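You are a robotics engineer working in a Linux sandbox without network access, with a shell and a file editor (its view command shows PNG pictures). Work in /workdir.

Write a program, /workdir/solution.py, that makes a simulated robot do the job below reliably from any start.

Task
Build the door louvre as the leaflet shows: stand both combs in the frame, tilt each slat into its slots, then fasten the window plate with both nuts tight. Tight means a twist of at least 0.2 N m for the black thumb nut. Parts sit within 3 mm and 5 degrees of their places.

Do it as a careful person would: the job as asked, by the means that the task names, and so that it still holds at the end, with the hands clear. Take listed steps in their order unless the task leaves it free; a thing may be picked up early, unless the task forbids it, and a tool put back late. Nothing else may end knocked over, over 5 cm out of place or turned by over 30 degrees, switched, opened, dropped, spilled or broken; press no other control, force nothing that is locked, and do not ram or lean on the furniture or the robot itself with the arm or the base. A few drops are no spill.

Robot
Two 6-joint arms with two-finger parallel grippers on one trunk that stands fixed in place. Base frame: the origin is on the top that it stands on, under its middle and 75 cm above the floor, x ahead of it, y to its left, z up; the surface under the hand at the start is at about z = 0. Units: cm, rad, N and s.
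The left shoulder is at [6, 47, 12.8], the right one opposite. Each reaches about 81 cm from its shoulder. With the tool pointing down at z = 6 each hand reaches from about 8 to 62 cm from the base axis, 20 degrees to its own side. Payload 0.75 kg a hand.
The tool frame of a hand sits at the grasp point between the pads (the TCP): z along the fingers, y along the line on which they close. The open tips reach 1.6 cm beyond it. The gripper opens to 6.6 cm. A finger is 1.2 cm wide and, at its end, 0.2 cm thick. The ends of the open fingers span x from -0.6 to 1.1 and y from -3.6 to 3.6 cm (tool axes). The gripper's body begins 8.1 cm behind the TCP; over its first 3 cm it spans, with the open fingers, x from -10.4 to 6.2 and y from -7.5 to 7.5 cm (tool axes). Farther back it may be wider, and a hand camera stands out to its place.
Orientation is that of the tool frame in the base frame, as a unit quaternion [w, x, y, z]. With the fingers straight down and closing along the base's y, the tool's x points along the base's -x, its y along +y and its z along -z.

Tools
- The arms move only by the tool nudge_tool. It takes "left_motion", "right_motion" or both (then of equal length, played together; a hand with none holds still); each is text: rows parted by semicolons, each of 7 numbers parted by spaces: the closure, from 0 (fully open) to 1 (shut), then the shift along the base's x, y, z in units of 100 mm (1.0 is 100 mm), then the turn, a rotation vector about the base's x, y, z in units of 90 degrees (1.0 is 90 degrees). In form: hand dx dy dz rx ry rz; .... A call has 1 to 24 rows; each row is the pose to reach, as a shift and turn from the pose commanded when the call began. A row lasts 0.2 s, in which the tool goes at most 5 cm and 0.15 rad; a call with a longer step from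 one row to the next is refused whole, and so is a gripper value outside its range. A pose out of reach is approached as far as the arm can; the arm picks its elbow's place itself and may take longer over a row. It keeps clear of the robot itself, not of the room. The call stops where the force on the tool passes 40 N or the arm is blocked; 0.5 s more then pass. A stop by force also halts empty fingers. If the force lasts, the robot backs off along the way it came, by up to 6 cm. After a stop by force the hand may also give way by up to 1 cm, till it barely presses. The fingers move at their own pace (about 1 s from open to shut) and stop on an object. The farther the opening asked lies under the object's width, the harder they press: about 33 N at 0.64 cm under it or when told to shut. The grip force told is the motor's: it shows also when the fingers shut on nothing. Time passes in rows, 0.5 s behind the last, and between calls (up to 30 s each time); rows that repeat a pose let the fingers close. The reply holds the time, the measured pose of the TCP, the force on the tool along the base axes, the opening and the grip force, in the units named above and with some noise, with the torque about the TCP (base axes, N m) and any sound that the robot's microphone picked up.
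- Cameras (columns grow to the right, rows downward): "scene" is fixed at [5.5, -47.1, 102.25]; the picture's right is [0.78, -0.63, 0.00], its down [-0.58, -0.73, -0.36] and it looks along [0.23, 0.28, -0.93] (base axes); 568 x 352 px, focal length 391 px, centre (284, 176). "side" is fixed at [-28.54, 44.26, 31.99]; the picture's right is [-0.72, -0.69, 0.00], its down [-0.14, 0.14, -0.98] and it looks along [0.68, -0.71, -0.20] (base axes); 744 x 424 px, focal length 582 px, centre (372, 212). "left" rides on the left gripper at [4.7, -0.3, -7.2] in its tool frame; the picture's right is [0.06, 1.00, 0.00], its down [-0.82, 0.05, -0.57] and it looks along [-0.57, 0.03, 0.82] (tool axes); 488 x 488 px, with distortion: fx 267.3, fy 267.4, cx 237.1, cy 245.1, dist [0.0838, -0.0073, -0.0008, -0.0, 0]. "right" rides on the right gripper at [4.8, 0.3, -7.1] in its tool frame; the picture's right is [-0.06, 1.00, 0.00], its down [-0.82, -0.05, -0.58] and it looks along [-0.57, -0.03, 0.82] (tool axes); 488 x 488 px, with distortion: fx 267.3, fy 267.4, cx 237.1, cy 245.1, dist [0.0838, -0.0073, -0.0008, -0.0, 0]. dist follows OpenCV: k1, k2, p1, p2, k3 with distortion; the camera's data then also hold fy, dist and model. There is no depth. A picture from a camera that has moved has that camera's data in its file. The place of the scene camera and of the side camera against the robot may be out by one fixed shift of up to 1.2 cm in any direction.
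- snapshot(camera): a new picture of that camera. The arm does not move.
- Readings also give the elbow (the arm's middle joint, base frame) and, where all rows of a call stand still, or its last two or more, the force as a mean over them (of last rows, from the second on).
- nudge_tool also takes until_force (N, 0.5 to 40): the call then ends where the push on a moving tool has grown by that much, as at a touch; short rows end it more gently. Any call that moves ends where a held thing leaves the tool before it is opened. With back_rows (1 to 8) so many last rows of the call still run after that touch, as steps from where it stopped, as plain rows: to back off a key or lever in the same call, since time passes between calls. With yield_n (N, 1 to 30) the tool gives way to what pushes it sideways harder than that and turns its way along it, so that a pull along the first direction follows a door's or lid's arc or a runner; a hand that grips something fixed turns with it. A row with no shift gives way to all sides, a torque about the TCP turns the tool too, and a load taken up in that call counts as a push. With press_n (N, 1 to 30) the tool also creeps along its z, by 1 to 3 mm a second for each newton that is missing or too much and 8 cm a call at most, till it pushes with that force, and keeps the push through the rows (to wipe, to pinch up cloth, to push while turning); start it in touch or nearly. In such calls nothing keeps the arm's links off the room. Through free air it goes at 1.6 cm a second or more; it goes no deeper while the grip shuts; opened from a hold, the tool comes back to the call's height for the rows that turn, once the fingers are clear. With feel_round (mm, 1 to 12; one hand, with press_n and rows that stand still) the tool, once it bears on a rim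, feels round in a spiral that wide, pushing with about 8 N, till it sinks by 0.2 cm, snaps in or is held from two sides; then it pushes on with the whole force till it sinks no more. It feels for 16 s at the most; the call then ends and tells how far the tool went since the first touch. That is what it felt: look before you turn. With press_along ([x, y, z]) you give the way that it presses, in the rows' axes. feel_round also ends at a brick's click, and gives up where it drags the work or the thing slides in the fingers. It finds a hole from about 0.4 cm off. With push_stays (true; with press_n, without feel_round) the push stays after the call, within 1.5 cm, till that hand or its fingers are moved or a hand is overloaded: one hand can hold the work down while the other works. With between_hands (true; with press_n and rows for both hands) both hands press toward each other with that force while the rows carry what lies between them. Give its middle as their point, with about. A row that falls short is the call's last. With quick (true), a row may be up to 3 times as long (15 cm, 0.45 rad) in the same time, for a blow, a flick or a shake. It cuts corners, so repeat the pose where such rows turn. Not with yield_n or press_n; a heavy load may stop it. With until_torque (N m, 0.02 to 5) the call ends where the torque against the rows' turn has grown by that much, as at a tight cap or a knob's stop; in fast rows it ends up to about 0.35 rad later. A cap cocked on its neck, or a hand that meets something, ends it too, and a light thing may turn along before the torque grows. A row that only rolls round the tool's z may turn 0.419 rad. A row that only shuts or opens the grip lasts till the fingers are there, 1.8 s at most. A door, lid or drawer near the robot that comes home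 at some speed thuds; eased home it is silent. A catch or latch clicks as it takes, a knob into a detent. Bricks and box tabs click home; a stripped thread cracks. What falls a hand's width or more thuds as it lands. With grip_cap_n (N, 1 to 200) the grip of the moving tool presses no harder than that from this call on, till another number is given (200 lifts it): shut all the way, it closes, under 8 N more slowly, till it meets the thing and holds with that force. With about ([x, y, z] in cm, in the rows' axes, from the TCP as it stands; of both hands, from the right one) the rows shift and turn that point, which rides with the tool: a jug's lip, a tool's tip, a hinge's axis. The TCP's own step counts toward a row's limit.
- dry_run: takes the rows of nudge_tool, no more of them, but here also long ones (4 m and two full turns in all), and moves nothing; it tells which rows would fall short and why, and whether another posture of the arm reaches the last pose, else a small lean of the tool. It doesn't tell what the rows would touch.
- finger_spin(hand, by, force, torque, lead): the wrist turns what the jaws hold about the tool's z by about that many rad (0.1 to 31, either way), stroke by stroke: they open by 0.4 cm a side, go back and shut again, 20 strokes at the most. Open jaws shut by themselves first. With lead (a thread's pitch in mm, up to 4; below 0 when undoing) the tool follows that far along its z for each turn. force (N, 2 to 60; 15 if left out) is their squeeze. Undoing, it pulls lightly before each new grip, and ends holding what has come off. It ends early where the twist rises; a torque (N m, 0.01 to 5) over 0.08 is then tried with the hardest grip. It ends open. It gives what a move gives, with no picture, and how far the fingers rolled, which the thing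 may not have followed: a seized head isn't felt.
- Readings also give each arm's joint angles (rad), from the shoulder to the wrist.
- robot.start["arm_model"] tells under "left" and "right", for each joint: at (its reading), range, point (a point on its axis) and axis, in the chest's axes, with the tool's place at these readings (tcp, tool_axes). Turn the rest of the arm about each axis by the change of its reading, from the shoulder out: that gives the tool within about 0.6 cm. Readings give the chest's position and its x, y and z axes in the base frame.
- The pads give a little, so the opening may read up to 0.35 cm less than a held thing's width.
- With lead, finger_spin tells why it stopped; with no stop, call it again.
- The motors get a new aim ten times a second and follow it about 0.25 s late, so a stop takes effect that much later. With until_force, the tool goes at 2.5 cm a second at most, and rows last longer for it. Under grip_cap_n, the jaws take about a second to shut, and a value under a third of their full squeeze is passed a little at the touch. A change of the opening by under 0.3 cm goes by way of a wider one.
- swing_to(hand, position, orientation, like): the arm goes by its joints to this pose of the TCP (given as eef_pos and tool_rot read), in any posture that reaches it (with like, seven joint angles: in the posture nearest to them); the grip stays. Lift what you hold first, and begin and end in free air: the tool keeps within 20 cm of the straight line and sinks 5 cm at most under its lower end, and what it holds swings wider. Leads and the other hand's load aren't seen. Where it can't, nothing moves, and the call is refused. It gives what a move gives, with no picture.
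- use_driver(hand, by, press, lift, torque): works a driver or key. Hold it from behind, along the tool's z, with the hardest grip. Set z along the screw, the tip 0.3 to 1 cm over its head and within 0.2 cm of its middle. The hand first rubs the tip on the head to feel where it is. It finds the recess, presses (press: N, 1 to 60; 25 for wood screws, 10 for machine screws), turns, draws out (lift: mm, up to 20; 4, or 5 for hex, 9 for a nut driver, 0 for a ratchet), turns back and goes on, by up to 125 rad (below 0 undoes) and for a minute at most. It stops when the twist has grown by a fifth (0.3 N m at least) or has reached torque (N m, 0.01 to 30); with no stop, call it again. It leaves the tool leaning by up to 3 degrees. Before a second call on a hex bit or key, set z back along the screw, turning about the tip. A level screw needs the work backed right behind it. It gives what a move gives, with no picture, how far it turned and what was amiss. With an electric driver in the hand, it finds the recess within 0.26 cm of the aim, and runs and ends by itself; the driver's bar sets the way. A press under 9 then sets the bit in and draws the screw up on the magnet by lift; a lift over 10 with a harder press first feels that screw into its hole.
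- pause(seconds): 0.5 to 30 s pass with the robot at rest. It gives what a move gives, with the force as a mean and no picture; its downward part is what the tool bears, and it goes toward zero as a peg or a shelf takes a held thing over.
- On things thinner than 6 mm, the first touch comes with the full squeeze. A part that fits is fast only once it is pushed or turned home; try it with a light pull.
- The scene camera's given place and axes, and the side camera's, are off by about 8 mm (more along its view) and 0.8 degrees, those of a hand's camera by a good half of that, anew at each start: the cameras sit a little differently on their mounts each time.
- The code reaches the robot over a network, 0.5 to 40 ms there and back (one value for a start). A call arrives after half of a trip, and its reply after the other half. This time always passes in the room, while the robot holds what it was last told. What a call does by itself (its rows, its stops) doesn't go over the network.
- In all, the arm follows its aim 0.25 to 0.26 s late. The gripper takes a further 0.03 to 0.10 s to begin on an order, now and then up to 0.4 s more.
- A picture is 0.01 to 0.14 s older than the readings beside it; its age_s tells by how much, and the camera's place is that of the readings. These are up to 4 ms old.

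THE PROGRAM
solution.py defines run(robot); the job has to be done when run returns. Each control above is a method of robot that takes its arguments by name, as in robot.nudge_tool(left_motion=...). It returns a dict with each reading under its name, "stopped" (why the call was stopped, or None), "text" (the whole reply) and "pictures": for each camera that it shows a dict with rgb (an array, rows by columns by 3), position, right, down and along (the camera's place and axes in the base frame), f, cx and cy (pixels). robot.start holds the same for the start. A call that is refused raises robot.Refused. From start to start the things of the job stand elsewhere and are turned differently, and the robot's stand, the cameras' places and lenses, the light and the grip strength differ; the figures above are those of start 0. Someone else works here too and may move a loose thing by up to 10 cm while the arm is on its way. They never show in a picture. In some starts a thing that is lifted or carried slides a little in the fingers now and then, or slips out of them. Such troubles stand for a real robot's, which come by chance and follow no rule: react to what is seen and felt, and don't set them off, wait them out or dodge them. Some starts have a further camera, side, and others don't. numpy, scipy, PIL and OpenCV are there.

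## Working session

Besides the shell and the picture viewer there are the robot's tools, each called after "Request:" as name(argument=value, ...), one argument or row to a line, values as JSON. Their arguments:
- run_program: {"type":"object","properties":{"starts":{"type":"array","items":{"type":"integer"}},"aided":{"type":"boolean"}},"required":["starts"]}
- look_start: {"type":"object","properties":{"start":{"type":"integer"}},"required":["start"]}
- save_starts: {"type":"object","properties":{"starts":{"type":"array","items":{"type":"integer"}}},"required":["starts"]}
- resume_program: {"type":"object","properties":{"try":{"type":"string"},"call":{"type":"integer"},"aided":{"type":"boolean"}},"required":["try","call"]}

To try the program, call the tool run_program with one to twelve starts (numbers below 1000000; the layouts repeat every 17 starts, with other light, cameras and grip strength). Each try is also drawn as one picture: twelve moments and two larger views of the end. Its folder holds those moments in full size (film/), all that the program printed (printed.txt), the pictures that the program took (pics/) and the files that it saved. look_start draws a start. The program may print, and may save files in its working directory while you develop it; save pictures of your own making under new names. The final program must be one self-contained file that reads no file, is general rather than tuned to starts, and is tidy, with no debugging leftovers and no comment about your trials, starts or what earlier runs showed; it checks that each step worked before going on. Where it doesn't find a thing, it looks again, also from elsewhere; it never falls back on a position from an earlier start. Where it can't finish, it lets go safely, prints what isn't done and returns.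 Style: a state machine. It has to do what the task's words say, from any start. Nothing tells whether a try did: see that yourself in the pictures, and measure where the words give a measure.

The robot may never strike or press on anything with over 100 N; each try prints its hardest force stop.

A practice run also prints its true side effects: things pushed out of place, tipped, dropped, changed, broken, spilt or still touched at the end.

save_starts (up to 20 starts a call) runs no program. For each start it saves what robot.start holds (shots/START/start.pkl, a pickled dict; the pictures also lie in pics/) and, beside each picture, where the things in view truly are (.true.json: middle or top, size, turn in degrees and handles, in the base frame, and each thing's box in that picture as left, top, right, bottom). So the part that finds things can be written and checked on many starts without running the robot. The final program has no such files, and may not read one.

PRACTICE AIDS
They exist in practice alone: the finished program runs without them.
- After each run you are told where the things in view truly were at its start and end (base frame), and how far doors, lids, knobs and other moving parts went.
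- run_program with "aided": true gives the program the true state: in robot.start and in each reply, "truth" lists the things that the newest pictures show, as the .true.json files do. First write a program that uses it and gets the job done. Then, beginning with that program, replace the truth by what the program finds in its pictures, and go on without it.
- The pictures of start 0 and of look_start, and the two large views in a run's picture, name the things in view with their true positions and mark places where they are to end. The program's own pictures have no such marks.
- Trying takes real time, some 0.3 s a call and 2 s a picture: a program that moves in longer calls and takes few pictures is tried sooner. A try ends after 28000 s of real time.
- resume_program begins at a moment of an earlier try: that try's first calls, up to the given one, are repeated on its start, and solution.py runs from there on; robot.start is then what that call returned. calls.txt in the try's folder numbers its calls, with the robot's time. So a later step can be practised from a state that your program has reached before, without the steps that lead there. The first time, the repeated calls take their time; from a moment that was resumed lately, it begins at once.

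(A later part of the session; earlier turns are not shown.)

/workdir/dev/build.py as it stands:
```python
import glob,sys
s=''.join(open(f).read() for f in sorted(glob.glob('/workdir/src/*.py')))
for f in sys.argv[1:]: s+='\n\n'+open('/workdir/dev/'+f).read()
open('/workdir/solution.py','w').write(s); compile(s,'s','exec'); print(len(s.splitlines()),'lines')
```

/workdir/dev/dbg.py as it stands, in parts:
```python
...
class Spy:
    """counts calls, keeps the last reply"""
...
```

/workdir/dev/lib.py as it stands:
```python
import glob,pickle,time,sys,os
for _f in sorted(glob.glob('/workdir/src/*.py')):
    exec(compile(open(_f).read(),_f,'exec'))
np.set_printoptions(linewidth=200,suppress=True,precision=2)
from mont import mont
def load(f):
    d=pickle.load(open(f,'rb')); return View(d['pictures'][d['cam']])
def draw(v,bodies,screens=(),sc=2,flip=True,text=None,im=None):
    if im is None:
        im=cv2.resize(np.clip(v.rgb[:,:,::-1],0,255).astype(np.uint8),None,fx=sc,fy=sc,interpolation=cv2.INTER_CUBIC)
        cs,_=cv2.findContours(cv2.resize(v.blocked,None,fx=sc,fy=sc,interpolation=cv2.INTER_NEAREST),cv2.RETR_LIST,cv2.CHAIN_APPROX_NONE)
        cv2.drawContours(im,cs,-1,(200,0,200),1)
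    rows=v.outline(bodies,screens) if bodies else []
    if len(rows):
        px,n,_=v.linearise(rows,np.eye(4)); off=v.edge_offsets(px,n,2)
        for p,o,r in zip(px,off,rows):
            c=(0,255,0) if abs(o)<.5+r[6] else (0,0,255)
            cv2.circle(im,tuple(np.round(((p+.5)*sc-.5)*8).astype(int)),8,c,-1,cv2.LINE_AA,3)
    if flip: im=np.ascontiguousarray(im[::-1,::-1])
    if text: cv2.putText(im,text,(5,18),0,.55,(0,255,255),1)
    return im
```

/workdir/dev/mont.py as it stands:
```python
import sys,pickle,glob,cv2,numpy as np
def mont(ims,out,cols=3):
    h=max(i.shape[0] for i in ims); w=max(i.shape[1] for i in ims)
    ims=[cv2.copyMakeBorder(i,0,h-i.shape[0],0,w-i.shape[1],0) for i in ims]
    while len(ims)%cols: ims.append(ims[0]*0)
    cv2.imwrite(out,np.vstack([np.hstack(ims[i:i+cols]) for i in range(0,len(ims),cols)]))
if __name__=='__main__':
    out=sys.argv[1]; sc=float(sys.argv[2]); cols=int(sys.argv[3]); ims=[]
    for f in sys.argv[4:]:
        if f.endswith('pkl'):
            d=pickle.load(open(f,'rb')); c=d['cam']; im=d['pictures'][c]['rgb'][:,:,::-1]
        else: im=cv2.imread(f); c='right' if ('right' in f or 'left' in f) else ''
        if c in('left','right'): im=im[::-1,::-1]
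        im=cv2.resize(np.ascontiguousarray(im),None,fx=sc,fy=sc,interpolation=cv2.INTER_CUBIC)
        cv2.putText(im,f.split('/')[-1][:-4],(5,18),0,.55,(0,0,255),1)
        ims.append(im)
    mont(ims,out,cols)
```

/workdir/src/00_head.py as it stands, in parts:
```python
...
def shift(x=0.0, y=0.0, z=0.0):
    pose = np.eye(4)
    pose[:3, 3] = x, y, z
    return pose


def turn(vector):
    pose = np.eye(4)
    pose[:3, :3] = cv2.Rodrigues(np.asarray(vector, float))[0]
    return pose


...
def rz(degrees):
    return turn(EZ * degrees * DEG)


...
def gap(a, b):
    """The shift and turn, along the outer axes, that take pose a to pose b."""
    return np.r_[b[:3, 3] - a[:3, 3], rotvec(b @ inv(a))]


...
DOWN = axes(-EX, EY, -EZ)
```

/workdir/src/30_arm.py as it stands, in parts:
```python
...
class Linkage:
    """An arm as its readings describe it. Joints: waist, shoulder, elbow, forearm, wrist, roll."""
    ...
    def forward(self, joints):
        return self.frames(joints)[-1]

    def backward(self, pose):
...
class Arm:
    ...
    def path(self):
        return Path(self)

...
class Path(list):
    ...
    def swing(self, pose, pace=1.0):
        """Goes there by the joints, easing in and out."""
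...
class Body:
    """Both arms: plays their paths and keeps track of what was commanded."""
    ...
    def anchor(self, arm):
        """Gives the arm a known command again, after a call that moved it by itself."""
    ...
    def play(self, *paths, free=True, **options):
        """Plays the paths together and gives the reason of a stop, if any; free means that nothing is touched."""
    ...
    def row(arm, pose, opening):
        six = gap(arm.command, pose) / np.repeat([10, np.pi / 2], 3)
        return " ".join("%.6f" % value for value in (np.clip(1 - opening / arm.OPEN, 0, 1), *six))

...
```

View /workdir/v/b.png

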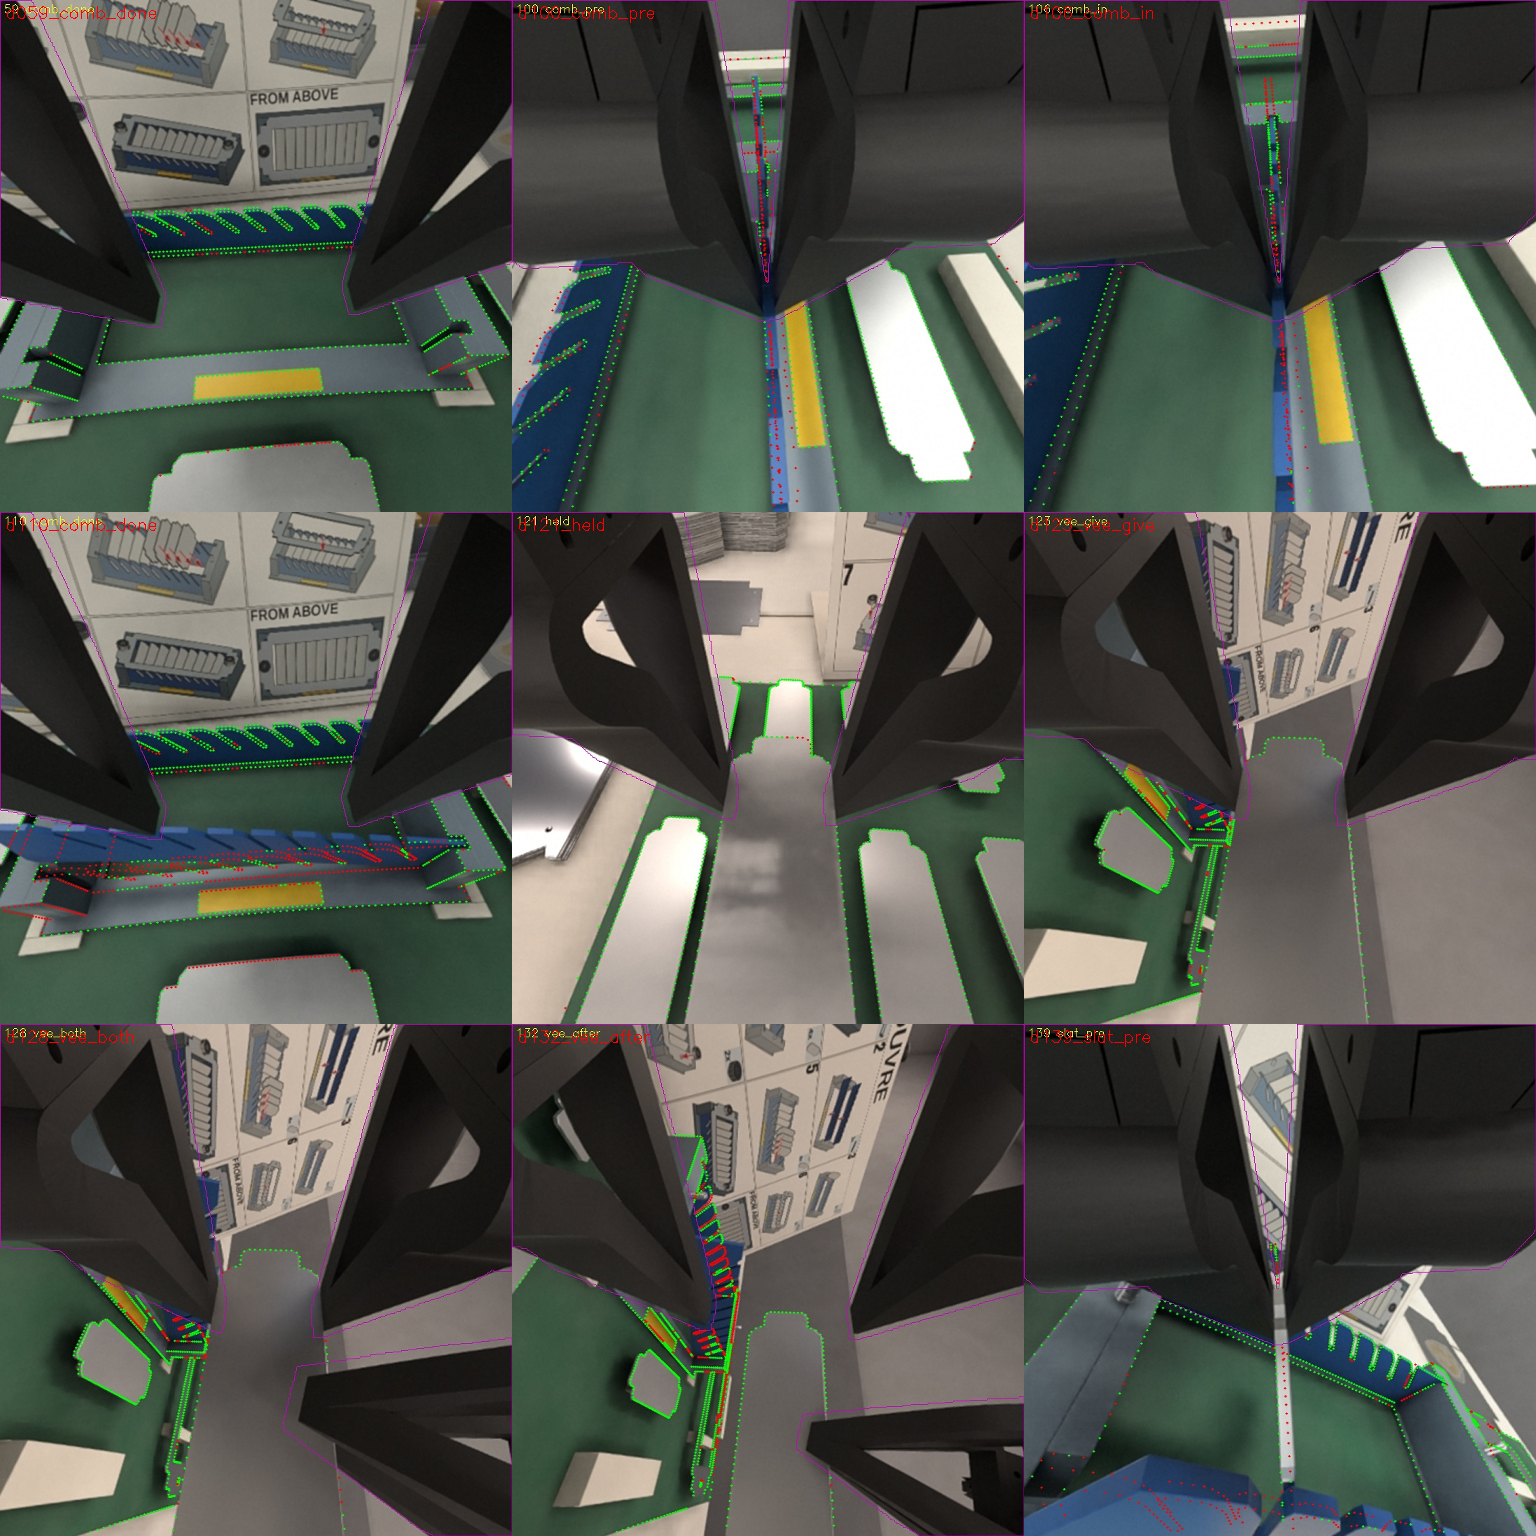

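```bash
cd /workdir/dev; cat > e2.py <<'EOF'
def run(robot):
    robot=Spy(robot); K=shift(36.2,-24.5,0)
    body=Body(robot,K); L,R=body.arms; REC=[]
    for a in body.arms: body.anchor(a)
    body.play(L.path().swing(shift(30,12,12)@DOWN),R.path().swing(shift(42,-24,14)@rz(-20)@DOWN))
    q0={a:a.aim.copy() for a in body.arms}
    def go(dqs,tag):
        mot={}
        for a in body.arms:
            P=[a.linkage.forward(q0[a]+dq) for dq in dqs]
            mot[a.side+'_motion']=';'.join(body.row(a,p,6.6) for p in P); a.command=P[-1]
        r=robot.nudge_tool(**mot); REC.append((tag,dqs[-1],{k:v for k,v in r.items() if k not in('pictures','truth')}))
    z=np.zeros(6); s=np.array([1,1.5,-1.5,1,1,1])*1e-3
    go([-s*30,-s*20,-s*10,z],'init')
    for i in range(6): go([z],'rest')
    for k in [2,4,6,4,2,0,-2,-4,-6,-8,-10,-12,-14,-16,-18,-16,-14,-12,-10,-8,-6,-4,-2,0,2,4]: go([s*k],'stair')
    for k in [-16,6,-18,4,-30,20,-20,0]:
        go([s*k],'jump'); go([s*k],'hold')
    for k in (60,-60):
        go([s*k*f for f in (.33,.66,1)],'fast'); go([s*k],'hold'); go([s*(k+np.sign(k)*2)],'more'); go([s*(k+np.sign(k)*4)],'more')
        go([s*k*f for f in (.6,.2,0)],'fast'); go([z],'hold'); go([-s*np.sign(k)*2],'more')
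    pickle.dump((REC,[q0[a] for a in body.arms],{k:v for k,v in robot.start.items() if k!='pictures'}),open('rec.pkl','wb'))
    print(robot.spent,robot.clock)
EOF
python3 build.py dbg.py e2.py
```

```text
966 lines
```

Request:
run_program(
  starts=[1,4,9],
)

```text
start 1: the program ran to its end; ended at 52 s after 66 calls; force stops 0; side effects: none; picture: runs/007_start1/film.png
truly, at the start (base frame, cm): comb plate middle [25.0, -24.5, 2.9], turned -90.0 degrees; comb plate middle [36.2, -59.0, 2.9], turned 0.0 degrees; louvre slat middle [43.6, -6.5, 2.8], turned -90.0 degrees; louvre slat middle [29.8, -6.5, 2.8], turned -90.0 degrees; louvre slat middle [43.6, -0.3, 2.8], turned -90.0 degrees; louvre slat middle [29.8, -0.3, 2.8], turned -90.0 degrees; louvre slat middle [43.6, 5.9, 2.8], turned -90.0 degrees; louvre slat middle [29.8, 5.9, 2.8], turned -90.0 degrees; louvre slat middle [43.6, 12.1, 2.8], turned -90.0 degrees; louvre slat middle [29.8, 12.1, 2.8], turned -90.0 degrees; louvre slat middle [31.2, -24.5, 2.8], turned 0.0 degrees; small window plate middle [36.2, -47.3, 2.8], turned 0.0 degrees; black thumb nut middle [20.4, -0.9, 1.0], turned 56.0 degrees; black thumb nut middle [15.3, -24.5, 0.8], turned -23.0 degrees; louvre frame middle [42.4, -24.5, 4.3], turned -90.0 degrees; green kitting board middle [36.2, -24.5, 1.4], turned -90.0 degrees
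truly, at the end (base frame, cm): comb plate middle [25.0, -24.5, 2.9], turned -90.0 degrees; comb plate middle [36.2, -59.0, 2.9], turned 0.0 degrees; louvre slat middle [43.6, -6.5, 2.8], turned -90.0 degrees; louvre slat middle [29.8, -6.5, 2.8], turned -90.0 degrees; louvre slat middle [43.6, -0.3, 2.8], turned -90.0 degrees; louvre slat middle [29.8, -0.3, 2.8], turned -90.0 degrees; louvre slat middle [43.6, 5.9, 2.8], turned -90.0 degrees; louvre slat middle [29.8, 5.9, 2.8], turned -90.0 degrees; louvre slat middle [43.6, 12.1, 2.8], turned -90.0 degrees; louvre slat middle [29.8, 12.1, 2.8], turned -90.0 degrees; louvre slat middle [31.2, -24.5, 2.8], turned 0.0 degrees; small window plate middle [36.2, -47.3, 2.8], turned 0.0 degrees; black thumb nut middle [20.4, -0.9, 1.0], turned 56.0 degrees; black thumb nut middle [15.3, -24.5, 0.8], turned -23.0 degrees; louvre frame middle [42.4, -24.5, 4.3], turned -90.0 degrees; green kitting board middle [36.2, -24.5, 1.4], turned -90.0 degrees
{'swing_to': 0.9751667976379395, 'nudge_tool': 51.19319176673889} 51.7

start 4: the program ran to its end; ended at 52 s after 66 calls; force stops 0; side effects: none; picture: runs/007_start4/film.png
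truly, at the start (base frame, cm): comb plate middle [25.0, -24.5, 2.9], turned -90.0 degrees; comb plate middle [36.2, -59.0, 2.9], turned 0.0 degrees; louvre slat middle [43.6, -6.5, 2.8], turned -90.0 degrees; louvre slat middle [29.8, -6.5, 2.8], turned -90.0 degrees; louvre slat middle [43.6, -0.3, 2.8], turned -90.0 degrees; louvre slat middle [29.8, -0.3, 2.8], turned -90.0 degrees; louvre slat middle [43.6, 5.9, 2.8], turned -90.0 degrees; louvre slat middle [29.8, 5.9, 2.8], turned -90.0 degrees; louvre slat middle [43.6, 12.1, 2.8], turned -90.0 degrees; louvre slat middle [29.8, 12.1, 2.8], turned -90.0 degrees; louvre slat middle [31.2, -24.5, 2.8], turned 0.0 degrees; small window plate middle [36.2, -47.3, 2.8], turned 0.0 degrees; black thumb nut middle [20.3, 0.1, 0.8], turned -83.0 degrees; black thumb nut middle [31.9, -15.1, 2.0], turned 167.0 degrees; louvre frame middle [42.4, -24.5, 4.3], turned -90.0 degrees; green kitting board middle [36.2, -24.5, 1.4], turned -90.0 degrees
truly, at the end (base frame, cm): comb plate middle [25.0, -24.5, 2.9], turned -90.0 degrees; comb plate middle [36.2, -59.0, 2.9], turned 0.0 degrees; louvre slat middle [43.6, -6.5, 2.8], turned -90.0 degrees; louvre slat middle [29.8, -6.5, 2.8], turned -90.0 degrees; louvre slat middle [43.6, -0.3, 2.8], turned -90.0 degrees; louvre slat middle [29.8, -0.3, 2.8], turned -90.0 degrees; louvre slat middle [43.6, 5.9, 2.8], turned -90.0 degrees; louvre slat middle [29.8, 5.9, 2.8], turned -90.0 degrees; louvre slat middle [43.6, 12.1, 2.8], turned -90.0 degrees; louvre slat middle [29.8, 12.1, 2.8], turned -90.0 degrees; louvre slat middle [31.2, -24.5, 2.8], turned 0.0 degrees; small window plate middle [36.2, -47.3, 2.8], turned 0.0 degrees; black thumb nut middle [20.3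, 0.1, 0.8], turned -83.0 degrees; black thumb nut middle [31.9, -15.1, 2.0], turned 167.0 degrees; louvre frame middle [42.4, -24.5, 4.3], turned -90.0 degrees; green kitting board middle [36.2, -24.5, 1.4], turned -90.0 degrees
{'swing_to': 1.0102214813232422, 'nudge_tool': 53.55889177322388} 51.6

start 9: the program ran to its end; ended at 53 s after 66 calls; force stops 0; side effects: none; picture: runs/007_start9/film.png
truly, at the start (base frame, cm): comb plate middle [25.0, -24.5, 2.9], turned -90.0 degrees; comb plate middle [36.2, -59.0, 2.9], turned 0.0 degrees; louvre slat middle [43.6, -6.5, 2.8], turned -90.0 degrees; louvre slat middle [29.8, -6.5, 2.8], turned -90.0 degrees; louvre slat middle [43.6, -0.3, 2.8], turned -90.0 degrees; louvre slat middle [29.8, -0.3, 2.8], turned -90.0 degrees; louvre slat middle [43.6, 5.9, 2.8], turned -90.0 degrees; louvre slat middle [29.8, 5.9, 2.8], turned -90.0 degrees; louvre slat middle [43.6, 12.1, 2.8], turned -90.0 degrees; louvre slat middle [29.8, 12.1, 2.8], turned -90.0 degrees; louvre slat middle [31.2, -24.5, 2.8], turned 0.0 degrees; small window plate middle [36.2, -47.3, 2.8], turned 0.0 degrees; black thumb nut middle [19.3, -39.7, 0.8], turned 124.0 degrees; black thumb nut middle [18.9, -21.5, 0.8], turned -104.0 degrees; louvre frame middle [42.4, -24.5, 4.3], turned -90.0 degrees; steel window plate middle [41.0, 53.0, 0.9], turned 0.0 degrees
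truly, at the end (base frame, cm): comb plate middle [25.0, -24.5, 2.9], turned -90.0 degrees; comb plate middle [36.2, -59.0, 2.9], turned 0.0 degrees; louvre slat middle [43.6, -6.5, 2.8], turned -90.0 degrees; louvre slat middle [29.8, -6.5, 2.8], turned -90.0 degrees; louvre slat middle [43.6, -0.3, 2.8], turned -90.0 degrees; louvre slat middle [29.8, -0.3, 2.8], turned -90.0 degrees; louvre slat middle [43.6, 5.9, 2.8], turned -90.0 degrees; louvre slat middle [29.8, 5.9, 2.8], turned -90.0 degrees; louvre slat middle [43.6, 12.1, 2.8], turned -90.0 degrees; louvre slat middle [29.8, 12.1, 2.8], turned -90.0 degrees; louvre slat middle [31.2, -24.5, 2.8], turned 0.0 degrees; small window plate middle [36.2, -47.3, 2.8], turned 0.0 degrees; black thumb nut middle [19.3, -39.7, 0.8], turned 124.0 degrees; black thumb nut middle [18.9, -21.5, 0.8], turned -104.0 degrees; louvre frame middle [42.4, -24.5, 4.3], turned -90.0 degrees; green kitting board middle [36.2, -24.5, 1.4], turned -90.0 degrees
{'swing_to': 0.9125254154205322, 'nudge_tool': 53.78187036514282} 53.1
```

```bash
cd /workdir; ls runs; tail -n1 runs/007*/printed.txt
```

```text
002_start2
003_start0
004_start0
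005_start14
005_start8
006_start0
007_start1
007_start4
007_start9
==> runs/007_start1/printed.txt <==
{'swing_to': 0.9751667976379395, 'nudge_tool': 51.19319176673889} 51.7

==> runs/007_start4/printed.txt <==
{'swing_to': 1.0102214813232422, 'nudge_tool': 53.55889177322388} 51.6

==> runs/007_start9/printed.txt <==
{'swing_to': 0.9125254154205322, 'nudge_tool': 53.78187036514282} 53.1
```

```bash
cd /workdir/dev; cat > c6.py <<'EOF'
from lib import *
np.set_printoptions(precision=1)
for st in (1,):
    REC,q0,start=pickle.load(open(f'../runs/007_start{st}/rec.pkl','rb'))
    for k,side in ((1,'right'),):
        K=Linkage(start,side); last=None
        for tag,dq,r in REC:
            w,x,y,z=r[side+'_tool_rot']; T=shift(*r[side+'_eef_pos'])@turn(Rotation.from_quat([x,y,z,w]).as_rotvec())
            q=K.backward(T); qr=np.array(r[side+'_joint angles'])[K.USED]*K.sense
            print('%-6s %5.1f %5.1f'%(tag,r['clock'],dq[0]*1e3),'q',(q-q0[k])*1e3,'  qr',(qr-q0[k])*1e3,'  lead',(q0[k]+dq-qr)*1e3,np.array(r[side+'_eef_pos'])*10-[420,-240,140],np.array(r[side+'_elbow'])*10%100)
EOF
python3 c6.py
```

```text
init     4.8   0.0 q [-5.8  1.9 25.8 -1.2 -5.1 -8.8]   qr [-6.5  2.6 25.9  0.  -4.1 -9.6]   lead [  6.5  -2.6 -25.9   0.    4.1   9.6] [-3.5 -5.4 -8.3] [73.9  2.   3.1]
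rest     5.5   0.0 q [-5.6  2.  25.3 -1.1 -4.7 -8.6]   qr [-6.5  2.6 23.9  0.  -4.1 -9.6]   lead [  6.5  -2.6 -23.9   0.    4.1   9.6] [-3.5 -5.3 -8.2] [73.9  2.   3.1]
rest     6.2   0.0 q [-5.5  2.5 24.6 -1.1 -4.5 -8.6]   qr [-6.5  2.6 23.9  0.  -4.1 -9.6]   lead [  6.5  -2.6 -23.9   0.    4.1   9.6] [-3.4 -5.2 -8.2] [73.9  2.   3.1]
rest     7.0   0.0 q [-5.3  2.6 24.1 -1.1 -4.1 -8.4]   qr [-4.5  2.6 23.9  0.  -4.1 -9.6]   lead [  4.5  -2.6 -23.9   0.    4.1   9.6] [-3.4 -5.1 -8.1] [73.9  2.   3.1]
rest     7.7   0.0 q [-5.3  2.9 23.3 -1.1 -3.6 -8.3]   qr [-4.5  2.6 23.9  0.  -4.1 -9.6]   lead [  4.5  -2.6 -23.9   0.    4.1   9.6] [-3.3 -5.  -8. ] [73.9  2.   3.1]
rest     8.4   0.0 q [-5.2  3.4 22.6 -1.1 -3.4 -8.2]   qr [-4.5  2.6 21.9  0.  -4.1 -9.6]   lead [  4.5  -2.6 -21.9   0.    4.1   9.6] [-3.2 -4.9 -8. ] [73.9  2.   3.1]
rest     9.1   0.0 q [-4.5  2.7 21.5 -1.1 -1.6 -7.6]   qr [-4.5  2.6 21.9  0.  -4.1 -9.6]   lead [  4.5  -2.6 -21.9   0.    4.1   9.6] [-3.4 -4.7 -7.4] [73.9  2.   3.1]
stair    9.8   2.0 q [-3.6  4.3 22.3 -1.1 -4.  -4.6]   qr [-4.5  4.6 21.9  0.  -4.1 -8.6]   lead [  6.5  -1.6 -24.9   2.    6.1  10.6] [-3.4 -4.2 -8.3] [74.   2.   2.1]
stair   10.5   4.0 q [-0.1  7.5 21.5  0.4 -4.8 -3.5]   qr [ 0.5  7.6 19.9  0.  -2.1 -4.6]   lead [  3.5  -1.6 -25.9   4.    6.1   8.6] [-4.  -2.5 -9.4] [75.1  3.   2.1]
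stair   11.3   6.0 q [-0.2 16.   8.7  8.7  8.2 -1.5]   qr [ 0.5 14.6  9.9  9.   6.9 -2.6]   lead [  5.5  -5.6 -18.9  -3.   -0.9   8.6] [-4.1 -0.7 -9.3] [75.9  4.   1. ]
stair   12.1   4.0 q [-0.3 15.3 10.4  3.   4.1 -0.4]   qr [ 0.5 16.6  7.9  3.   6.9 -1.6]   lead [  3.5 -10.6 -13.9   1.   -2.9   5.6] [-3.2 -1.5 -9.5] [77.   3.9  0.9]
stair   12.8   2.0 q [ 0.1 15.6  9.9  3.1  4.3  0. ]   qr [ 0.5 16.6  7.9  3.   6.9 -1.6]   lead [  1.5 -13.6 -10.9  -1.   -4.9   3.6] [-3.2 -1.3 -9.5] [77.   3.9  0.9]
stair   13.5   0.0 q [-0.1 15.7  7.5  4.4  8.2 -2.4]   qr [ 0.5 16.6  5.9  3.   9.9 -1.6]   lead [ -0.5 -16.6  -5.9  -3.   -9.9   1.6] [-3.4 -1.2 -8.8] [77.   3.9  0.9]
stair   14.3  -2.0 q [-0.1 16.   6.2 -1.1  3.2 -1.2]   qr [ 0.5 16.6  5.9 -2.   2.9 -1.6]   lead [ -2.5 -19.6  -2.9   0.   -4.9  -0.4] [-1.7 -1.4 -8.6] [77.   3.9  0.9]
stair   15.0  -4.0 q [-0.2 16.7  5.2 -1.1  3.6 -1.3]   qr [ 0.5 16.6  5.9 -2.   2.9 -1.6]   lead [ -4.5 -22.6   0.1  -2.   -6.9  -2.4] [-1.5 -1.3 -8.6] [77.   3.9  0.9]
stair   15.8  -6.0 q [-0.2 16.2  5.8 -1.1  3.4 -1.3]   qr [ 0.5 16.6  5.9 -2.   2.9 -1.6]   lead [ -6.5 -25.6   3.1  -4.   -8.9  -4.4] [-1.6 -1.4 -8.6] [77.   3.9  0.9]
stair   16.5  -8.0 q [ 0.  15.6 14.9 -8.2 -9.7  0.5]   qr [ 0.5 14.6 14.9 -7.  -9.1 -1.6]   lead [ -8.5 -26.6  -2.9  -1.    1.1  -6.4] [ -0.8  -2.4 -11. ] [77.   3.9  0.9]
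stair   17.2 -10.0 q [ -1.4  10.8  17.6  -8.1 -10.3  -0.9]   qr [ -1.5   9.6  18.9  -7.  -11.1  -1.6]   lead [ -8.5 -24.6  -3.9  -3.    1.1  -8.4] [-1.  -3.2 -9.7] [75.1  3.8  2. ]
stair   17.9 -12.0 q [ -6.9   9.5  19.8  -8.2 -11.3  -4.3]   qr [-6.5  9.6 18.9 -7.  -9.1 -6.6]   lead [ -5.5 -27.6  -0.9  -5.   -2.9  -5.4] [-0.1 -5.4 -9.8] [76.1  3.2  2.1]
stair   18.6 -14.0 q [-10.2   6.2  24.6 -11.  -15.8  -9. ]   qr [ -9.5   6.6  25.9 -12.  -16.1  -9.6]   lead [ -4.5 -27.6  -4.9  -2.    2.1  -4.4] [ 0.6 -7.3 -9.8] [75.   1.9  2.1]
stair   19.3 -16.0 q [ -9.9   2.2  28.4 -13.7 -18.5  -8. ]   qr [ -9.5   2.6  26.9 -12.  -16.1  -9.6]   lead [ -6.5 -26.6  -2.9  -4.    0.1  -6.4] [ 0.4 -7.9 -9.2] [73.9  1.   2.9]
stair   20.1 -18.0 q [-12.5   0.7  28.6 -13.8 -17.2 -12.6]   qr [-13.5   0.6  26.9 -12.  -16.1 -13.6]   lead [ -4.5 -27.6   0.1  -6.   -1.9  -4.4] [ 0.7 -9.  -8.6] [73.9  1.   2.9]
stair   20.8 -16.0 q [-13.1   0.1  29.3 -13.8 -17.5 -13.2]   qr [-13.5   0.6  28.9 -12.  -16.1 -13.6]   lead [ -2.5 -24.6  -4.9  -4.    0.1  -2.4] [ 0.7 -9.3 -8.6] [73.9  1.   2.9]
stair   21.5 -14.0 q [-13.1   0.1  29.3 -13.8 -17.5 -13.2]   qr [-13.5  -0.4  28.9 -14.  -16.1 -13.6]   lead [ -0.5 -20.6  -7.9   0.    2.1  -0.4] [ 0.7 -9.3 -8.6] [73.9  1.   2.9]
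stair   22.2 -12.0 q [-13.2  -0.4  29.8 -13.8 -17.4 -13.2]   qr [-13.5  -0.4  28.9 -14.  -16.1 -13.6]   lead [  1.5 -17.6 -10.9   2.    4.1   1.6] [ 0.6 -9.4 -8.5] [73.9  1.   2.9]
stair   22.9 -10.0 q [-13.   -0.7  30.2 -13.8 -17.5 -13.1]   qr [-13.5  -0.4  28.9 -14.  -16.1 -13.6]   lead [  3.5 -14.6 -13.9   4.    6.1   3.6] [ 0.5 -9.4 -8.5] [73.9  1.   2.9]
stair   23.6  -8.0 q [-12.7   0.6  27.   -7.1  -5.3 -10.5]   qr [-13.5  -0.4  28.9  -5.   -5.1 -13.6]   lead [  5.5 -11.6 -16.9  -3.   -2.9   5.6] [-1.6 -9.  -8.1] [73.9  1.   2.9]
stair   24.4  -6.0 q [-13.3   0.1  27.4  -5.5  -6.5 -11.4]   qr [-13.5  -0.4  26.9  -5.   -5.1 -13.6]   lead [  7.5  -8.6 -17.9  -1.   -0.9   7.6] [-1.5 -8.9 -8. ] [73.9  1.   2.9]
stair   25.1  -4.0 q [-11.3  -0.8  24.8  -6.7  -7.4  -9.1]   qr [-11.5  -0.4  23.9  -5.   -5.1 -11.6]   lead [  7.5  -5.6 -17.9   1.    1.1   7.6] [-1.1 -7.9 -6.9] [73.9  1.   2.9]
stair   25.9  -2.0 q [-6.8 -1.4 26.1 -6.6 -8.  -4.7]   qr [-6.5 -0.4 23.9 -5.  -5.1 -6.6]   lead [  4.5  -2.6 -20.9   3.    3.1   4.6] [-2.3 -6.4 -7. ] [73.   1.1  3.1]
stair   26.6   0.0 q [-6.4  7.3 16.2  1.8 -0.7 -3.9]   qr [-6.5  7.6 14.9  3.   1.9 -4.6]   lead [  6.5  -7.6 -14.9  -3.   -1.9   4.6] [-2.2 -4.2 -7.8] [75.   2.   1.9]
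stair   27.3   2.0 q [-5.3  7.3 15.8  1.8 -0.4 -5.1]   qr [-6.5  7.6 14.9  3.   1.9 -4.6]   lead [  8.5  -4.6 -17.9  -1.    0.1   6.6] [-2.4 -3.8 -7.7] [75.1  2.9  1.9]
stair   28.1   4.0 q [-1.2 11.4 13.7  1.8  0.5 -0.9]   qr [-1.5 11.6 12.9  3.   1.9 -1.6]   lead [  5.5  -5.6 -18.9   1.    2.1   5.6] [-3.  -2.1 -8.8] [75.9  4.1  1.1]
jump    28.8 -16.0 q [-13.   11.2  15.9 -11.4  -6.5 -17.7]   qr [-11.5  11.6  14.9 -12.   -5.1 -16.6]   lead [ -4.5 -35.6   9.1  -4.  -10.9   0.6] [ 1.7 -8.1 -9.4] [76.   1.9  0.9]
hold    29.5 -16.0 q [-13.1   7.   21.7 -14.  -13.9 -17.1]   qr [-13.5   7.6  19.9 -14.  -12.1 -16.6]   lead [ -2.5 -31.6   4.1  -2.   -3.9   0.6] [ 1.9 -8.6 -9.3] [76.1  2.1  2. ]
jump    30.2   6.0 q [ 2.2 15.3 10.8  3.1  3.8  2.1]   qr [ 2.5 16.6  7.9  3.   6.9  2.4]   lead [  3.5  -7.6 -16.9   3.   -0.9   3.6] [-3.8 -0.6 -9.6] [77.2  5.1  1.1]
hold    30.9   6.0 q [ 2.2 16.8  8.6  4.5  5.9  1.8]   qr [ 2.5 18.6  5.9  3.   8.9  2.4]   lead [  3.5  -9.6 -14.9   3.   -2.9   3.6] [-3.8 -0.3 -9.6] [77.2  5.1  1.1]
jump    31.6 -18.0 q [-15.7   9.   17.1 -12.6  -9.8 -18.1]   qr [-15.5   9.6  18.9 -12.   -9.1 -18.6]   lead [ -2.5 -36.6   8.1  -6.   -8.9   0.6] [ 2.7 -9.1 -8.8] [75.8  1.9  1.9]
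hold    32.4 -18.0 q [-15.7   6.7  20.4 -15.4 -13.9 -19.4]   qr [-15.5   6.6  19.9 -16.  -14.1 -18.6]   lead [ -2.5 -33.6   7.1  -2.   -3.9   0.6] [ 2.9 -9.6 -8.8] [76.   1.1  2.2]
jump    33.1   4.0 q [ 0.4 16.8  7.2  0.2  5.8  1. ]   qr [-1.5 16.6  5.9  2.   4.9  0.4]   lead [  5.5 -10.6 -11.9   2.   -0.9   3.6] [-2.6 -1.4 -9.2] [76.9  4.9  1. ]
hold    33.8   4.0 q [ 0.8 17.8  5.6  0.2  6.3  1.4]   qr [ 0.5 18.6  4.9  2.   6.9  0.4]   lead [  3.5 -12.6 -10.9   2.   -2.9   3.6] [-2.4 -1.1 -9.2] [76.9  4.9  1. ]
jump    34.5 -30.0 q [-26.5  -9.   38.3 -29.6 -22.8 -22.8]   qr [-27.5  -9.4  37.9 -28.  -23.1 -25.6]   lead [ -2.5 -35.6   7.1  -2.   -6.9  -4.4] [  4.  -17.5  -7.3] [72.9 98.   4.2]
hold    35.2 -30.0 q [-26.9 -10.3  41.  -29.7 -24.1 -25.1]   qr [-27.5  -9.4  39.9 -28.  -23.1 -25.6]   lead [ -2.5 -35.6   5.1  -2.   -6.9  -4.4] [  3.7 -17.9  -7.5] [72.1 97.9  3.8]
jump    36.0  20.0 q [ 20.7  34.2 -11.1  15.   15.5  18.1]   qr [ 21.5  35.6 -13.1  14.   16.9  16.4]   lead [ -1.5  -5.6 -16.9   6.    3.1   3.6] [ -6.4   9.9 -11.3] [78.9 10.  97.9]
hold    36.7  20.0 q [ 21.1  35.6 -13.9  15.1  16.9  18.8]   qr [ 21.5  35.6 -15.1  16.   18.9  17.4]   lead [ -1.5  -5.6 -14.9   4.    1.1   2.6] [ -6.1  10.3 -11.1] [80.   9.9 97.9]
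jump    37.5 -20.0 q [-14.6  -1.7  31.3 -15.2 -19.1 -14.4]   qr [-13.5  -2.4  32.9 -16.  -19.1 -13.6]   lead [ -6.5 -27.6  -2.9  -4.   -0.9  -6.4] [  1.  -10.2  -8.4] [72.9 99.9  3. ]
hold    38.2 -20.0 q [-14.1  -1.6  31.8 -16.7 -18.4 -13.5]   qr [-13.5  -2.4  33.9 -16.  -19.1 -13.6]   lead [ -6.5 -27.6  -3.9  -4.   -0.9  -6.4] [  0.8 -10.4  -8.6] [72.9 99.9  3. ]
jump    38.9   0.0 q [-3.9  5.1 15.   0.2  6.8 -5.2]   qr [-3.5  4.6 16.9  0.   4.9 -6.6]   lead [  3.5  -4.6 -16.9   0.   -4.9   6.6] [-3.6 -4.2 -6.5] [74.1  1.9  1.9]
hold    39.6   0.0 q [-2.5  4.2 15.3 -1.2  5.9 -1.7]   qr [-3.5  4.6 14.9  0.   6.9 -2.6]   lead [  3.5  -4.6 -14.9   0.   -6.9   2.6] [-3.7 -3.9 -6.2] [74.1  1.9  1.9]
fast    41.2  60.0 q [ 52.4  97.5 -74.8  61.5  61.6  54.1]   qr [ 52.5  98.6 -76.1  61.   62.9  54.4]   lead [  7.5  -8.6 -13.9  -1.   -2.9   5.6] [-13.2  33.  -19.9] [90.  23.  89.3]
hold    41.9  60.0 q [ 52.5  97.9 -75.5  61.5  61.9  54.2]   qr [ 52.5  98.6 -76.1  61.   62.9  54.4]   lead [  7.5  -8.6 -13.9  -1.   -2.9   5.6] [-13.1  33.1 -19.9] [89.9 22.9 88. ]
more    42.6  62.0 q [ 56.4 100.6 -79.   60.4  63.8  58.4]   qr [ 56.5 100.6 -79.1  61.   63.9  58.4]   lead [  5.5  -7.6 -13.9   1.   -1.9   3.6] [-13.6  34.6 -20.1] [89.9 24.  88.1]
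more    43.3  64.0 q [ 60.  101.8 -78.4  60.7  61.9  61.8]   qr [ 59.5 102.6 -79.1  61.   63.9  61.4]   lead [  4.5  -6.6 -16.9   3.    0.1   2.6] [-14.4  36.  -20.8] [90.  24.8 88. ]
fast    44.4   0.0 q [ 7.2 30.1 -0.6  1.9 -1.1  5.5]   qr [ 7.5 32.6 -4.1  2.   1.9  7.4]   lead [ -7.5 -32.6   4.1  -2.   -1.9  -7.4] [ -1.4   3.2 -12.7] [79.9  8.1 98.8]
hold    45.1   0.0 q [ 6.9 30.9 -1.7  1.7  2.   5.2]   qr [ 7.5 30.6 -2.1  2.   1.9  7.4]   lead [ -7.5 -30.6   2.1  -2.   -1.9  -7.4] [ -1.6   2.9 -12.7] [79.1  7.9 99. ]
more    45.9  -2.0 q [ 2.1 31.2 -1.9  1.6  1.8  0.4]   qr [ 2.5 30.6 -2.1  2.   1.9  2.4]   lead [ -4.5 -33.6   5.1  -4.   -3.9  -4.4] [ -0.4   1.2 -12.8] [80.   6.9 99. ]
fast    47.0 -60.0 q [-56.  -61.1  86.7 -60.1 -55.6 -56.4]   qr [-55.5 -60.4  86.9 -59.  -54.1 -57.6]   lead [ -4.5 -29.6   3.1  -1.   -5.9  -2.4] [  6.9 -36.8   0.6] [62.1 87.2 11. ]
hold    47.7 -60.0 q [-56.6 -61.5  87.6 -60.  -56.1 -57. ]   qr [-55.5 -60.4  86.9 -59.  -54.1 -57.6]   lead [ -4.5 -29.6   3.1  -1.   -5.9  -2.4] [  6.9 -37.1   0.5] [62.1 87.2 11. ]
more    48.4 -62.0 q [-58.6 -62.5  88.  -59.9 -55.6 -61. ]   qr [-58.5 -62.4  87.9 -59.  -54.1 -62.6]   lead [ -3.5 -30.6   5.1  -3.   -7.9   0.6] [  7.1 -37.9   0.8] [62.1 87.2 11. ]
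more    49.1 -64.0 q [-61.2 -63.8  89.2 -61.2 -57.3 -63.3]   qr [-62.5 -63.4  87.9 -59.  -54.1 -64.6]   lead [ -1.5 -32.6   8.1  -5.   -9.9   0.6] [  7.7 -39.1   1. ] [62.  86.1 11.2]
fast    50.2  -0.0 q [-3.   7.2 20.8 -4.  -5.5 -3.5]   qr [-3.5  7.6 19.9 -2.  -5.1 -4.6]   lead [  3.5  -7.6 -19.9   2.    5.1   4.6] [-2.6 -4.1 -9.1] [74.8  3.   2.2]
hold    51.0   0.0 q [-3.5  7.  21.1 -2.5 -7.  -4.2]   qr [-3.5  7.6 19.9 -2.  -5.1 -4.6]   lead [  3.5  -7.6 -19.9   2.    5.1   4.6] [-2.5 -3.9 -9.1] [74.8  3.   2.2]
more    51.7   2.0 q [-0.2  7.9 19.8 -1.  -5.1 -1.3]   qr [ 0.5  7.6 19.9 -2.  -5.1 -1.6]   lead [  1.5  -4.6 -22.9   4.    7.1   3.6] [-3.4 -2.5 -9.1] [74.8  3.   2.2]
```

```bash
cd /workdir/dev; cat > c7.py <<'EOF'
from lib import *
np.set_printoptions(precision=1,formatter={'float':lambda v:'%5.1f'%v})
D={}
for k,side in ((1,'right'),(0,'left')):
  for st in (1,4,9):
    REC,q0,start=pickle.load(open(f'../runs/007_start{st}/rec.pkl','rb'))
    K=Linkage(start,side); T0=K.forward(q0[k]); out=[]
    for tag,dq,r in REC:
        w,x,y,z=r[side+'_tool_rot']; T=shift(*r[side+'_eef_pos'])@turn(Rotation.from_quat([x,y,z,w]).as_rotvec())
        out.append((tag,gap(T0,K.forward(q0[k]+dq))*[10,10,10,1e3,1e3,1e3],(K.backward(T)-q0[k])*1e3,dq[0]*1e3))
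    D[st]=out
  for i in range(6,34): print(D[1][i][0][:4],'%4.0f'%D[1][i][3],*[D[s][i][2] for s in D])
  print(D[1][7][1])
EOF
python3 c7.py
```

```text
rest    0 [ -4.5   2.7  21.5  -1.1  -1.6  -7.6] [ -4.7   6.6  18.3  -2.5  -3.7  -5.5] [ -3.7   4.0  21.0  -4.0  -2.5  -4.2]
stai    2 [ -3.6   4.3  22.3  -1.1  -4.0  -4.6] [ -3.3   6.9  17.1  -2.5  -2.9  -4.1] [ -3.2   5.4  19.6  -3.9  -2.6  -1.7]
stai    4 [ -0.1   7.5  21.5   0.4  -4.8  -3.5] [ -1.3  10.9  13.7   3.3  -0.4  -1.4] [ -2.4  12.7  12.8   1.6   2.9  -0.2]
stai    6 [ -0.2  16.0   8.7   8.7   8.2  -1.5] [  0.4  13.8  10.8   4.7   1.1  -2.0] [ -0.5  13.0  11.3   1.6   4.1  -2.2]
stai    4 [ -0.3  15.3  10.4   3.0   4.1  -0.4] [  0.7  14.4   9.9   4.7   1.4  -1.7] [ -0.0  13.8  10.1   1.6   4.4  -1.7]
stai    2 [  0.1  15.6   9.9   3.1   4.3   0.0] [  0.8  14.7   9.1   4.6   4.6  -1.5] [  0.2  13.9   9.6   1.7   4.8  -1.5]
stai    0 [ -0.1  15.7   7.5   4.4   8.2  -2.4] [  0.5  14.7   7.8  -1.2   5.8  -0.6] [ -0.8  12.6  11.4   2.0  -4.1  -0.7]
stai   -2 [ -0.1  16.0   6.2  -1.1   3.2  -1.2] [ -0.3  14.6   8.0   0.3   4.4  -1.7] [  0.3  13.6  10.2  -0.8  -4.1   1.1]
stai   -4 [ -0.2  16.7   5.2  -1.1   3.6  -1.3] [ -0.3  14.6   8.0   0.3   4.4  -1.7] [ -0.4  12.8  11.5   0.6  -5.9   0.1]
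stai   -6 [ -0.2  16.2   5.8  -1.1   3.4  -1.3] [  0.1  13.3  12.0  -5.2  -7.2  -2.0] [ -0.6  13.4  10.6  -6.7  -4.5  -0.5]
stai   -8 [  0.0  15.6  14.9  -8.2  -9.7   0.5] [ -3.9  14.4  11.1  -6.7  -6.1  -3.7] [ -1.1  13.0  12.9  -6.7  -6.4  -0.9]
stai  -10 [ -1.4  10.8  17.6  -8.1 -10.3  -0.9] [ -5.9  13.1  16.6  -5.4  -8.7  -6.0] [ -3.8  12.3  17.7  -8.1 -12.0  -1.3]
stai  -12 [ -6.9   9.5  19.8  -8.2 -11.3  -4.3] [ -8.2   8.1  21.5  -9.7 -10.3  -7.3] [ -6.8  11.4  20.1  -8.2 -13.5  -6.3]
stai  -14 [-10.2   6.2  24.6 -11.0 -15.8  -9.0] [-11.4   7.3  23.0  -9.8 -11.0  -8.5] [ -8.9   9.2  21.2  -8.1 -15.2  -8.4]
stai  -16 [ -9.9   2.2  28.4 -13.7 -18.5  -8.0] [-14.4   6.1  23.8 -12.6 -13.5 -12.8] [-10.4   4.6  25.5 -13.8 -18.1 -10.5]
stai  -18 [-12.5   0.7  28.6 -13.8 -17.2 -12.6] [-14.9   1.6  29.2 -14.0 -16.1 -12.9] [-13.7   1.6  28.5 -13.6 -21.0 -11.8]
stai  -16 [-13.1   0.1  29.3 -13.8 -17.5 -13.2] [-15.1   1.4  29.2 -14.0 -15.8 -11.2] [-13.8   1.0  28.7 -13.6 -20.6 -11.9]
stai  -14 [-13.1   0.1  29.3 -13.8 -17.5 -13.2] [-15.1   1.4  29.2 -14.0 -15.8 -11.2] [-13.6   0.3  29.1 -13.9 -14.6 -11.7]
stai  -12 [-13.2  -0.4  29.8 -13.8 -17.4 -13.2] [-14.7   2.1  27.6 -12.8 -10.5 -13.1] [-13.6   0.2  28.9 -13.9 -14.3 -11.8]
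stai  -10 [-13.0  -0.7  30.2 -13.8 -17.5 -13.1] [-14.7   2.0  27.3 -12.7 -10.2 -13.2] [-13.7   0.7  27.9 -12.7  -9.5 -12.1]
stai   -8 [-12.7   0.6  27.0  -7.1  -5.3 -10.5] [-12.6   1.2  27.8 -12.6 -12.7 -11.0] [-14.1   1.0  27.1 -11.4  -7.5 -12.9]
stai   -6 [-13.3   0.1  27.4  -5.5  -6.5 -11.4] [-12.9   2.0  25.9  -4.0  -8.3 -13.3] [-11.4   1.5  20.9 -11.1  -4.5 -10.2]
stai   -4 [-11.3  -0.8  24.8  -6.7  -7.4  -9.1] [-10.6   2.6  25.7  -4.0  -8.7 -11.1] [ -8.5   1.2  21.0 -11.1  -4.3  -7.4]
stai   -2 [ -6.8  -1.4  26.1  -6.6  -8.0  -4.7] [ -8.3   3.2  21.4  -3.8  -7.8  -8.8] [ -9.3   7.2  16.0  -2.7   0.7  -8.0]
stai    0 [ -6.4   7.3  16.2   1.8  -0.7  -3.9] [ -5.3   8.0  14.8  -4.0  -0.4  -5.7] [ -5.4   7.8  15.1  -2.6   1.0  -6.2]
stai    2 [ -5.3   7.3  15.8   1.8  -0.4  -5.1] [ -0.0   9.2  13.1  -3.9   0.2  -0.5] [ -4.9   9.1  13.2  -2.6   1.6  -5.6]
stai    4 [ -1.2  11.4  13.7   1.8   0.5  -0.9] [  0.6  13.5   9.6   3.2   4.0   0.5] [ -1.4  14.3   9.1   0.1   6.3  -2.8]
jump  -16 [-13.0  11.2  15.9 -11.4  -6.5 -17.7] [-10.1   4.5  25.8 -14.2  -9.8  -6.2] [-10.2   3.8  25.6  -9.5 -15.8  -7.4]
[ -0.3   1.3  -0.4   0.6   2.7  -0.4]
rest    0 [ -5.2   7.8  10.8  -3.9   0.8  -2.1] [  0.2   3.0  20.2  -2.6  -2.0   2.9] [ -5.7   7.0  17.6   1.9  -4.1  -8.2]
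stai    2 [ -4.3  12.0   5.7  -2.6   3.4   0.4] [  0.8   7.2  15.7  -3.1   1.0   1.7] [ -4.8   8.0  18.2   1.9  -5.7  -5.3]
stai    4 [ -4.2  13.5   5.6   6.0   3.6  -1.9] [  2.4  12.8  10.2   3.9   3.6   3.2] [ -2.2  11.4  16.8   1.4  -4.9  -2.6]
stai    6 [ -2.1  13.6   4.5   6.0   4.7  -1.8] [  2.9  15.4   5.6   3.9   5.6   3.8] [ -1.4  15.5  11.5   7.9   1.8  -1.6]
stai    4 [ -1.9  13.7   4.2   6.0   4.7  -1.6] [  3.0  15.9   4.9   3.9   5.8   3.9] [ -1.1  16.4   9.8   7.3   5.3  -1.1]
stai    2 [ -1.9  13.7   4.2   6.0   4.7  -1.6] [  1.9  15.5   4.7   5.0   0.8   2.5] [ -1.2  15.4  10.8   5.5  -0.8  -2.7]
stai    0 [ -1.9  13.7   4.2   6.0   4.7  -1.6] [  1.7  16.5   3.5   5.0   1.0   2.3] [ -1.0  15.6  10.5   5.5  -0.7  -2.5]
stai   -2 [ -1.4  13.6   5.0  -1.5  -3.1  -1.0] [  1.4  17.3   8.9  -1.4  -3.5   1.8] [ -1.0  15.5  10.3   5.5  -0.4  -0.6]
stai   -4 [ -1.2  13.9   5.0  -2.1  -0.5  -0.6] [  0.5  16.0  11.9  -2.6  -6.8   3.3] [ -0.7  16.3   9.8   3.2  -3.9  -1.6]
stai   -6 [ -3.9  12.6  11.4  -2.2  -5.7  -5.3] [ -2.2  17.3   9.7  -1.4  -4.2   2.2] [ -2.3  15.6  10.9  -4.4  -4.2  -3.1]
stai   -8 [ -4.1  13.1  13.1 -10.2  -5.1  -5.2] [ -7.0  15.6  12.3  -3.3  -4.0  -2.0] [ -1.7  15.9  12.1  -7.3  -6.3  -1.6]
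stai  -10 [ -4.2  13.2  14.8 -10.8  -4.1  -5.1] [ -6.6  16.2  13.8  -9.1  -7.2  -7.9] [ -3.0  15.0  14.6  -7.3  -7.8  -2.9]
stai  -12 [ -8.4  12.1  19.1  -8.6 -11.3  -9.8] [ -8.3  12.6  14.6  -8.6  -7.2  -9.8] [ -8.0  10.5  20.2  -7.4  -9.0  -7.9]
stai  -14 [ -9.5   8.3  21.6  -8.6 -10.0 -10.9] [ -9.5   6.6  22.1 -13.9 -12.6 -11.4] [ -9.1   5.3  24.0 -13.9 -13.2  -9.1]
stai  -16 [-10.4   4.4  27.2 -15.6 -14.3 -11.7] [-11.3   7.0  22.2 -15.6 -12.0  -8.7] [-10.7   4.8  23.8 -13.9 -12.4 -10.6]
stai  -18 [-15.1   0.8  30.7 -15.7 -14.3 -14.4] [-13.5   2.6  25.5 -15.1 -13.7 -11.1] [-11.6   1.1  25.7 -16.2 -14.0 -10.9]
stai  -16 [-15.3   0.6  30.9 -15.7 -14.4 -14.6] [-14.3   3.1  24.9 -13.9 -11.8 -12.2] [-12.9   0.7  26.3 -16.2 -14.2 -12.1]
stai  -14 [-15.4   0.9  30.5 -15.7 -14.3 -14.8] [-14.3   3.0  24.7 -13.9 -11.5 -12.2] [-12.9   0.7  26.3 -16.2 -14.2 -12.1]
stai  -12 [-15.0   0.4  30.9 -16.9 -15.8 -14.0] [-13.5   2.5  25.3 -15.6 -10.7 -11.0] [-14.0   1.0  25.1 -13.9 -10.0 -13.9]
stai  -10 [-14.5   0.6  30.9  -9.9 -13.2 -11.5] [-11.4   1.5  26.1 -13.9 -11.5 -13.3] [-13.9   0.8  25.5 -13.9 -10.2 -13.8]
stai   -8 [-14.0   0.2  31.2  -9.9 -13.1 -11.1] [-12.0   0.9  26.6 -12.2 -12.6 -14.4] [-12.9   1.1  24.6 -13.9  -9.6 -12.9]
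stai   -6 [-12.0  -0.4  31.8  -9.8 -13.0 -11.1] [-10.1   2.1  24.4  -6.3 -10.5 -10.3] [-10.4   1.5  21.4  -9.8   2.7 -11.6]
stai   -4 [ -7.3   0.1  30.0  -9.8 -11.7  -8.4] [ -7.2   3.3  17.5  -5.7  -0.3  -9.5] [ -7.5   0.8  20.2  -9.1   1.8  -8.9]
stai   -2 [ -7.0   1.8  21.9  -1.6  -0.9  -8.5] [ -3.7   3.8  16.8  -5.6  -0.0  -6.1] [ -5.8   0.3  20.6 -10.3   0.2  -6.9]
stai    0 [ -4.1   3.0  20.5  -1.5  -0.7  -3.7] [ -3.3   4.5  17.1  -5.6  -1.1  -5.7] [ -4.1   7.3  13.2  -3.8   6.2  -5.0]
stai    2 [  0.0   9.3  14.6  -2.0   1.6   0.6] [ -1.5  10.8  13.1   1.5  -0.6   0.1] [ -4.0   8.4  12.5  -2.1   4.6  -5.4]
stai    4 [  0.4   9.7  14.1  -1.9   1.8   1.0] [ -1.4  11.2  12.5   1.5  -0.4   0.2] [  1.4   9.3  11.8  -1.9   4.4  -0.1]
jump  -16 [-11.2   7.4  23.7  -9.2  -8.4  -8.5] [-10.8   8.0  25.3 -13.3 -12.8 -12.9] [-11.8   3.3  26.9 -11.0 -13.6 -10.6]
[  1.3   0.4  -0.4   2.7  -0.5  -0.5]
```

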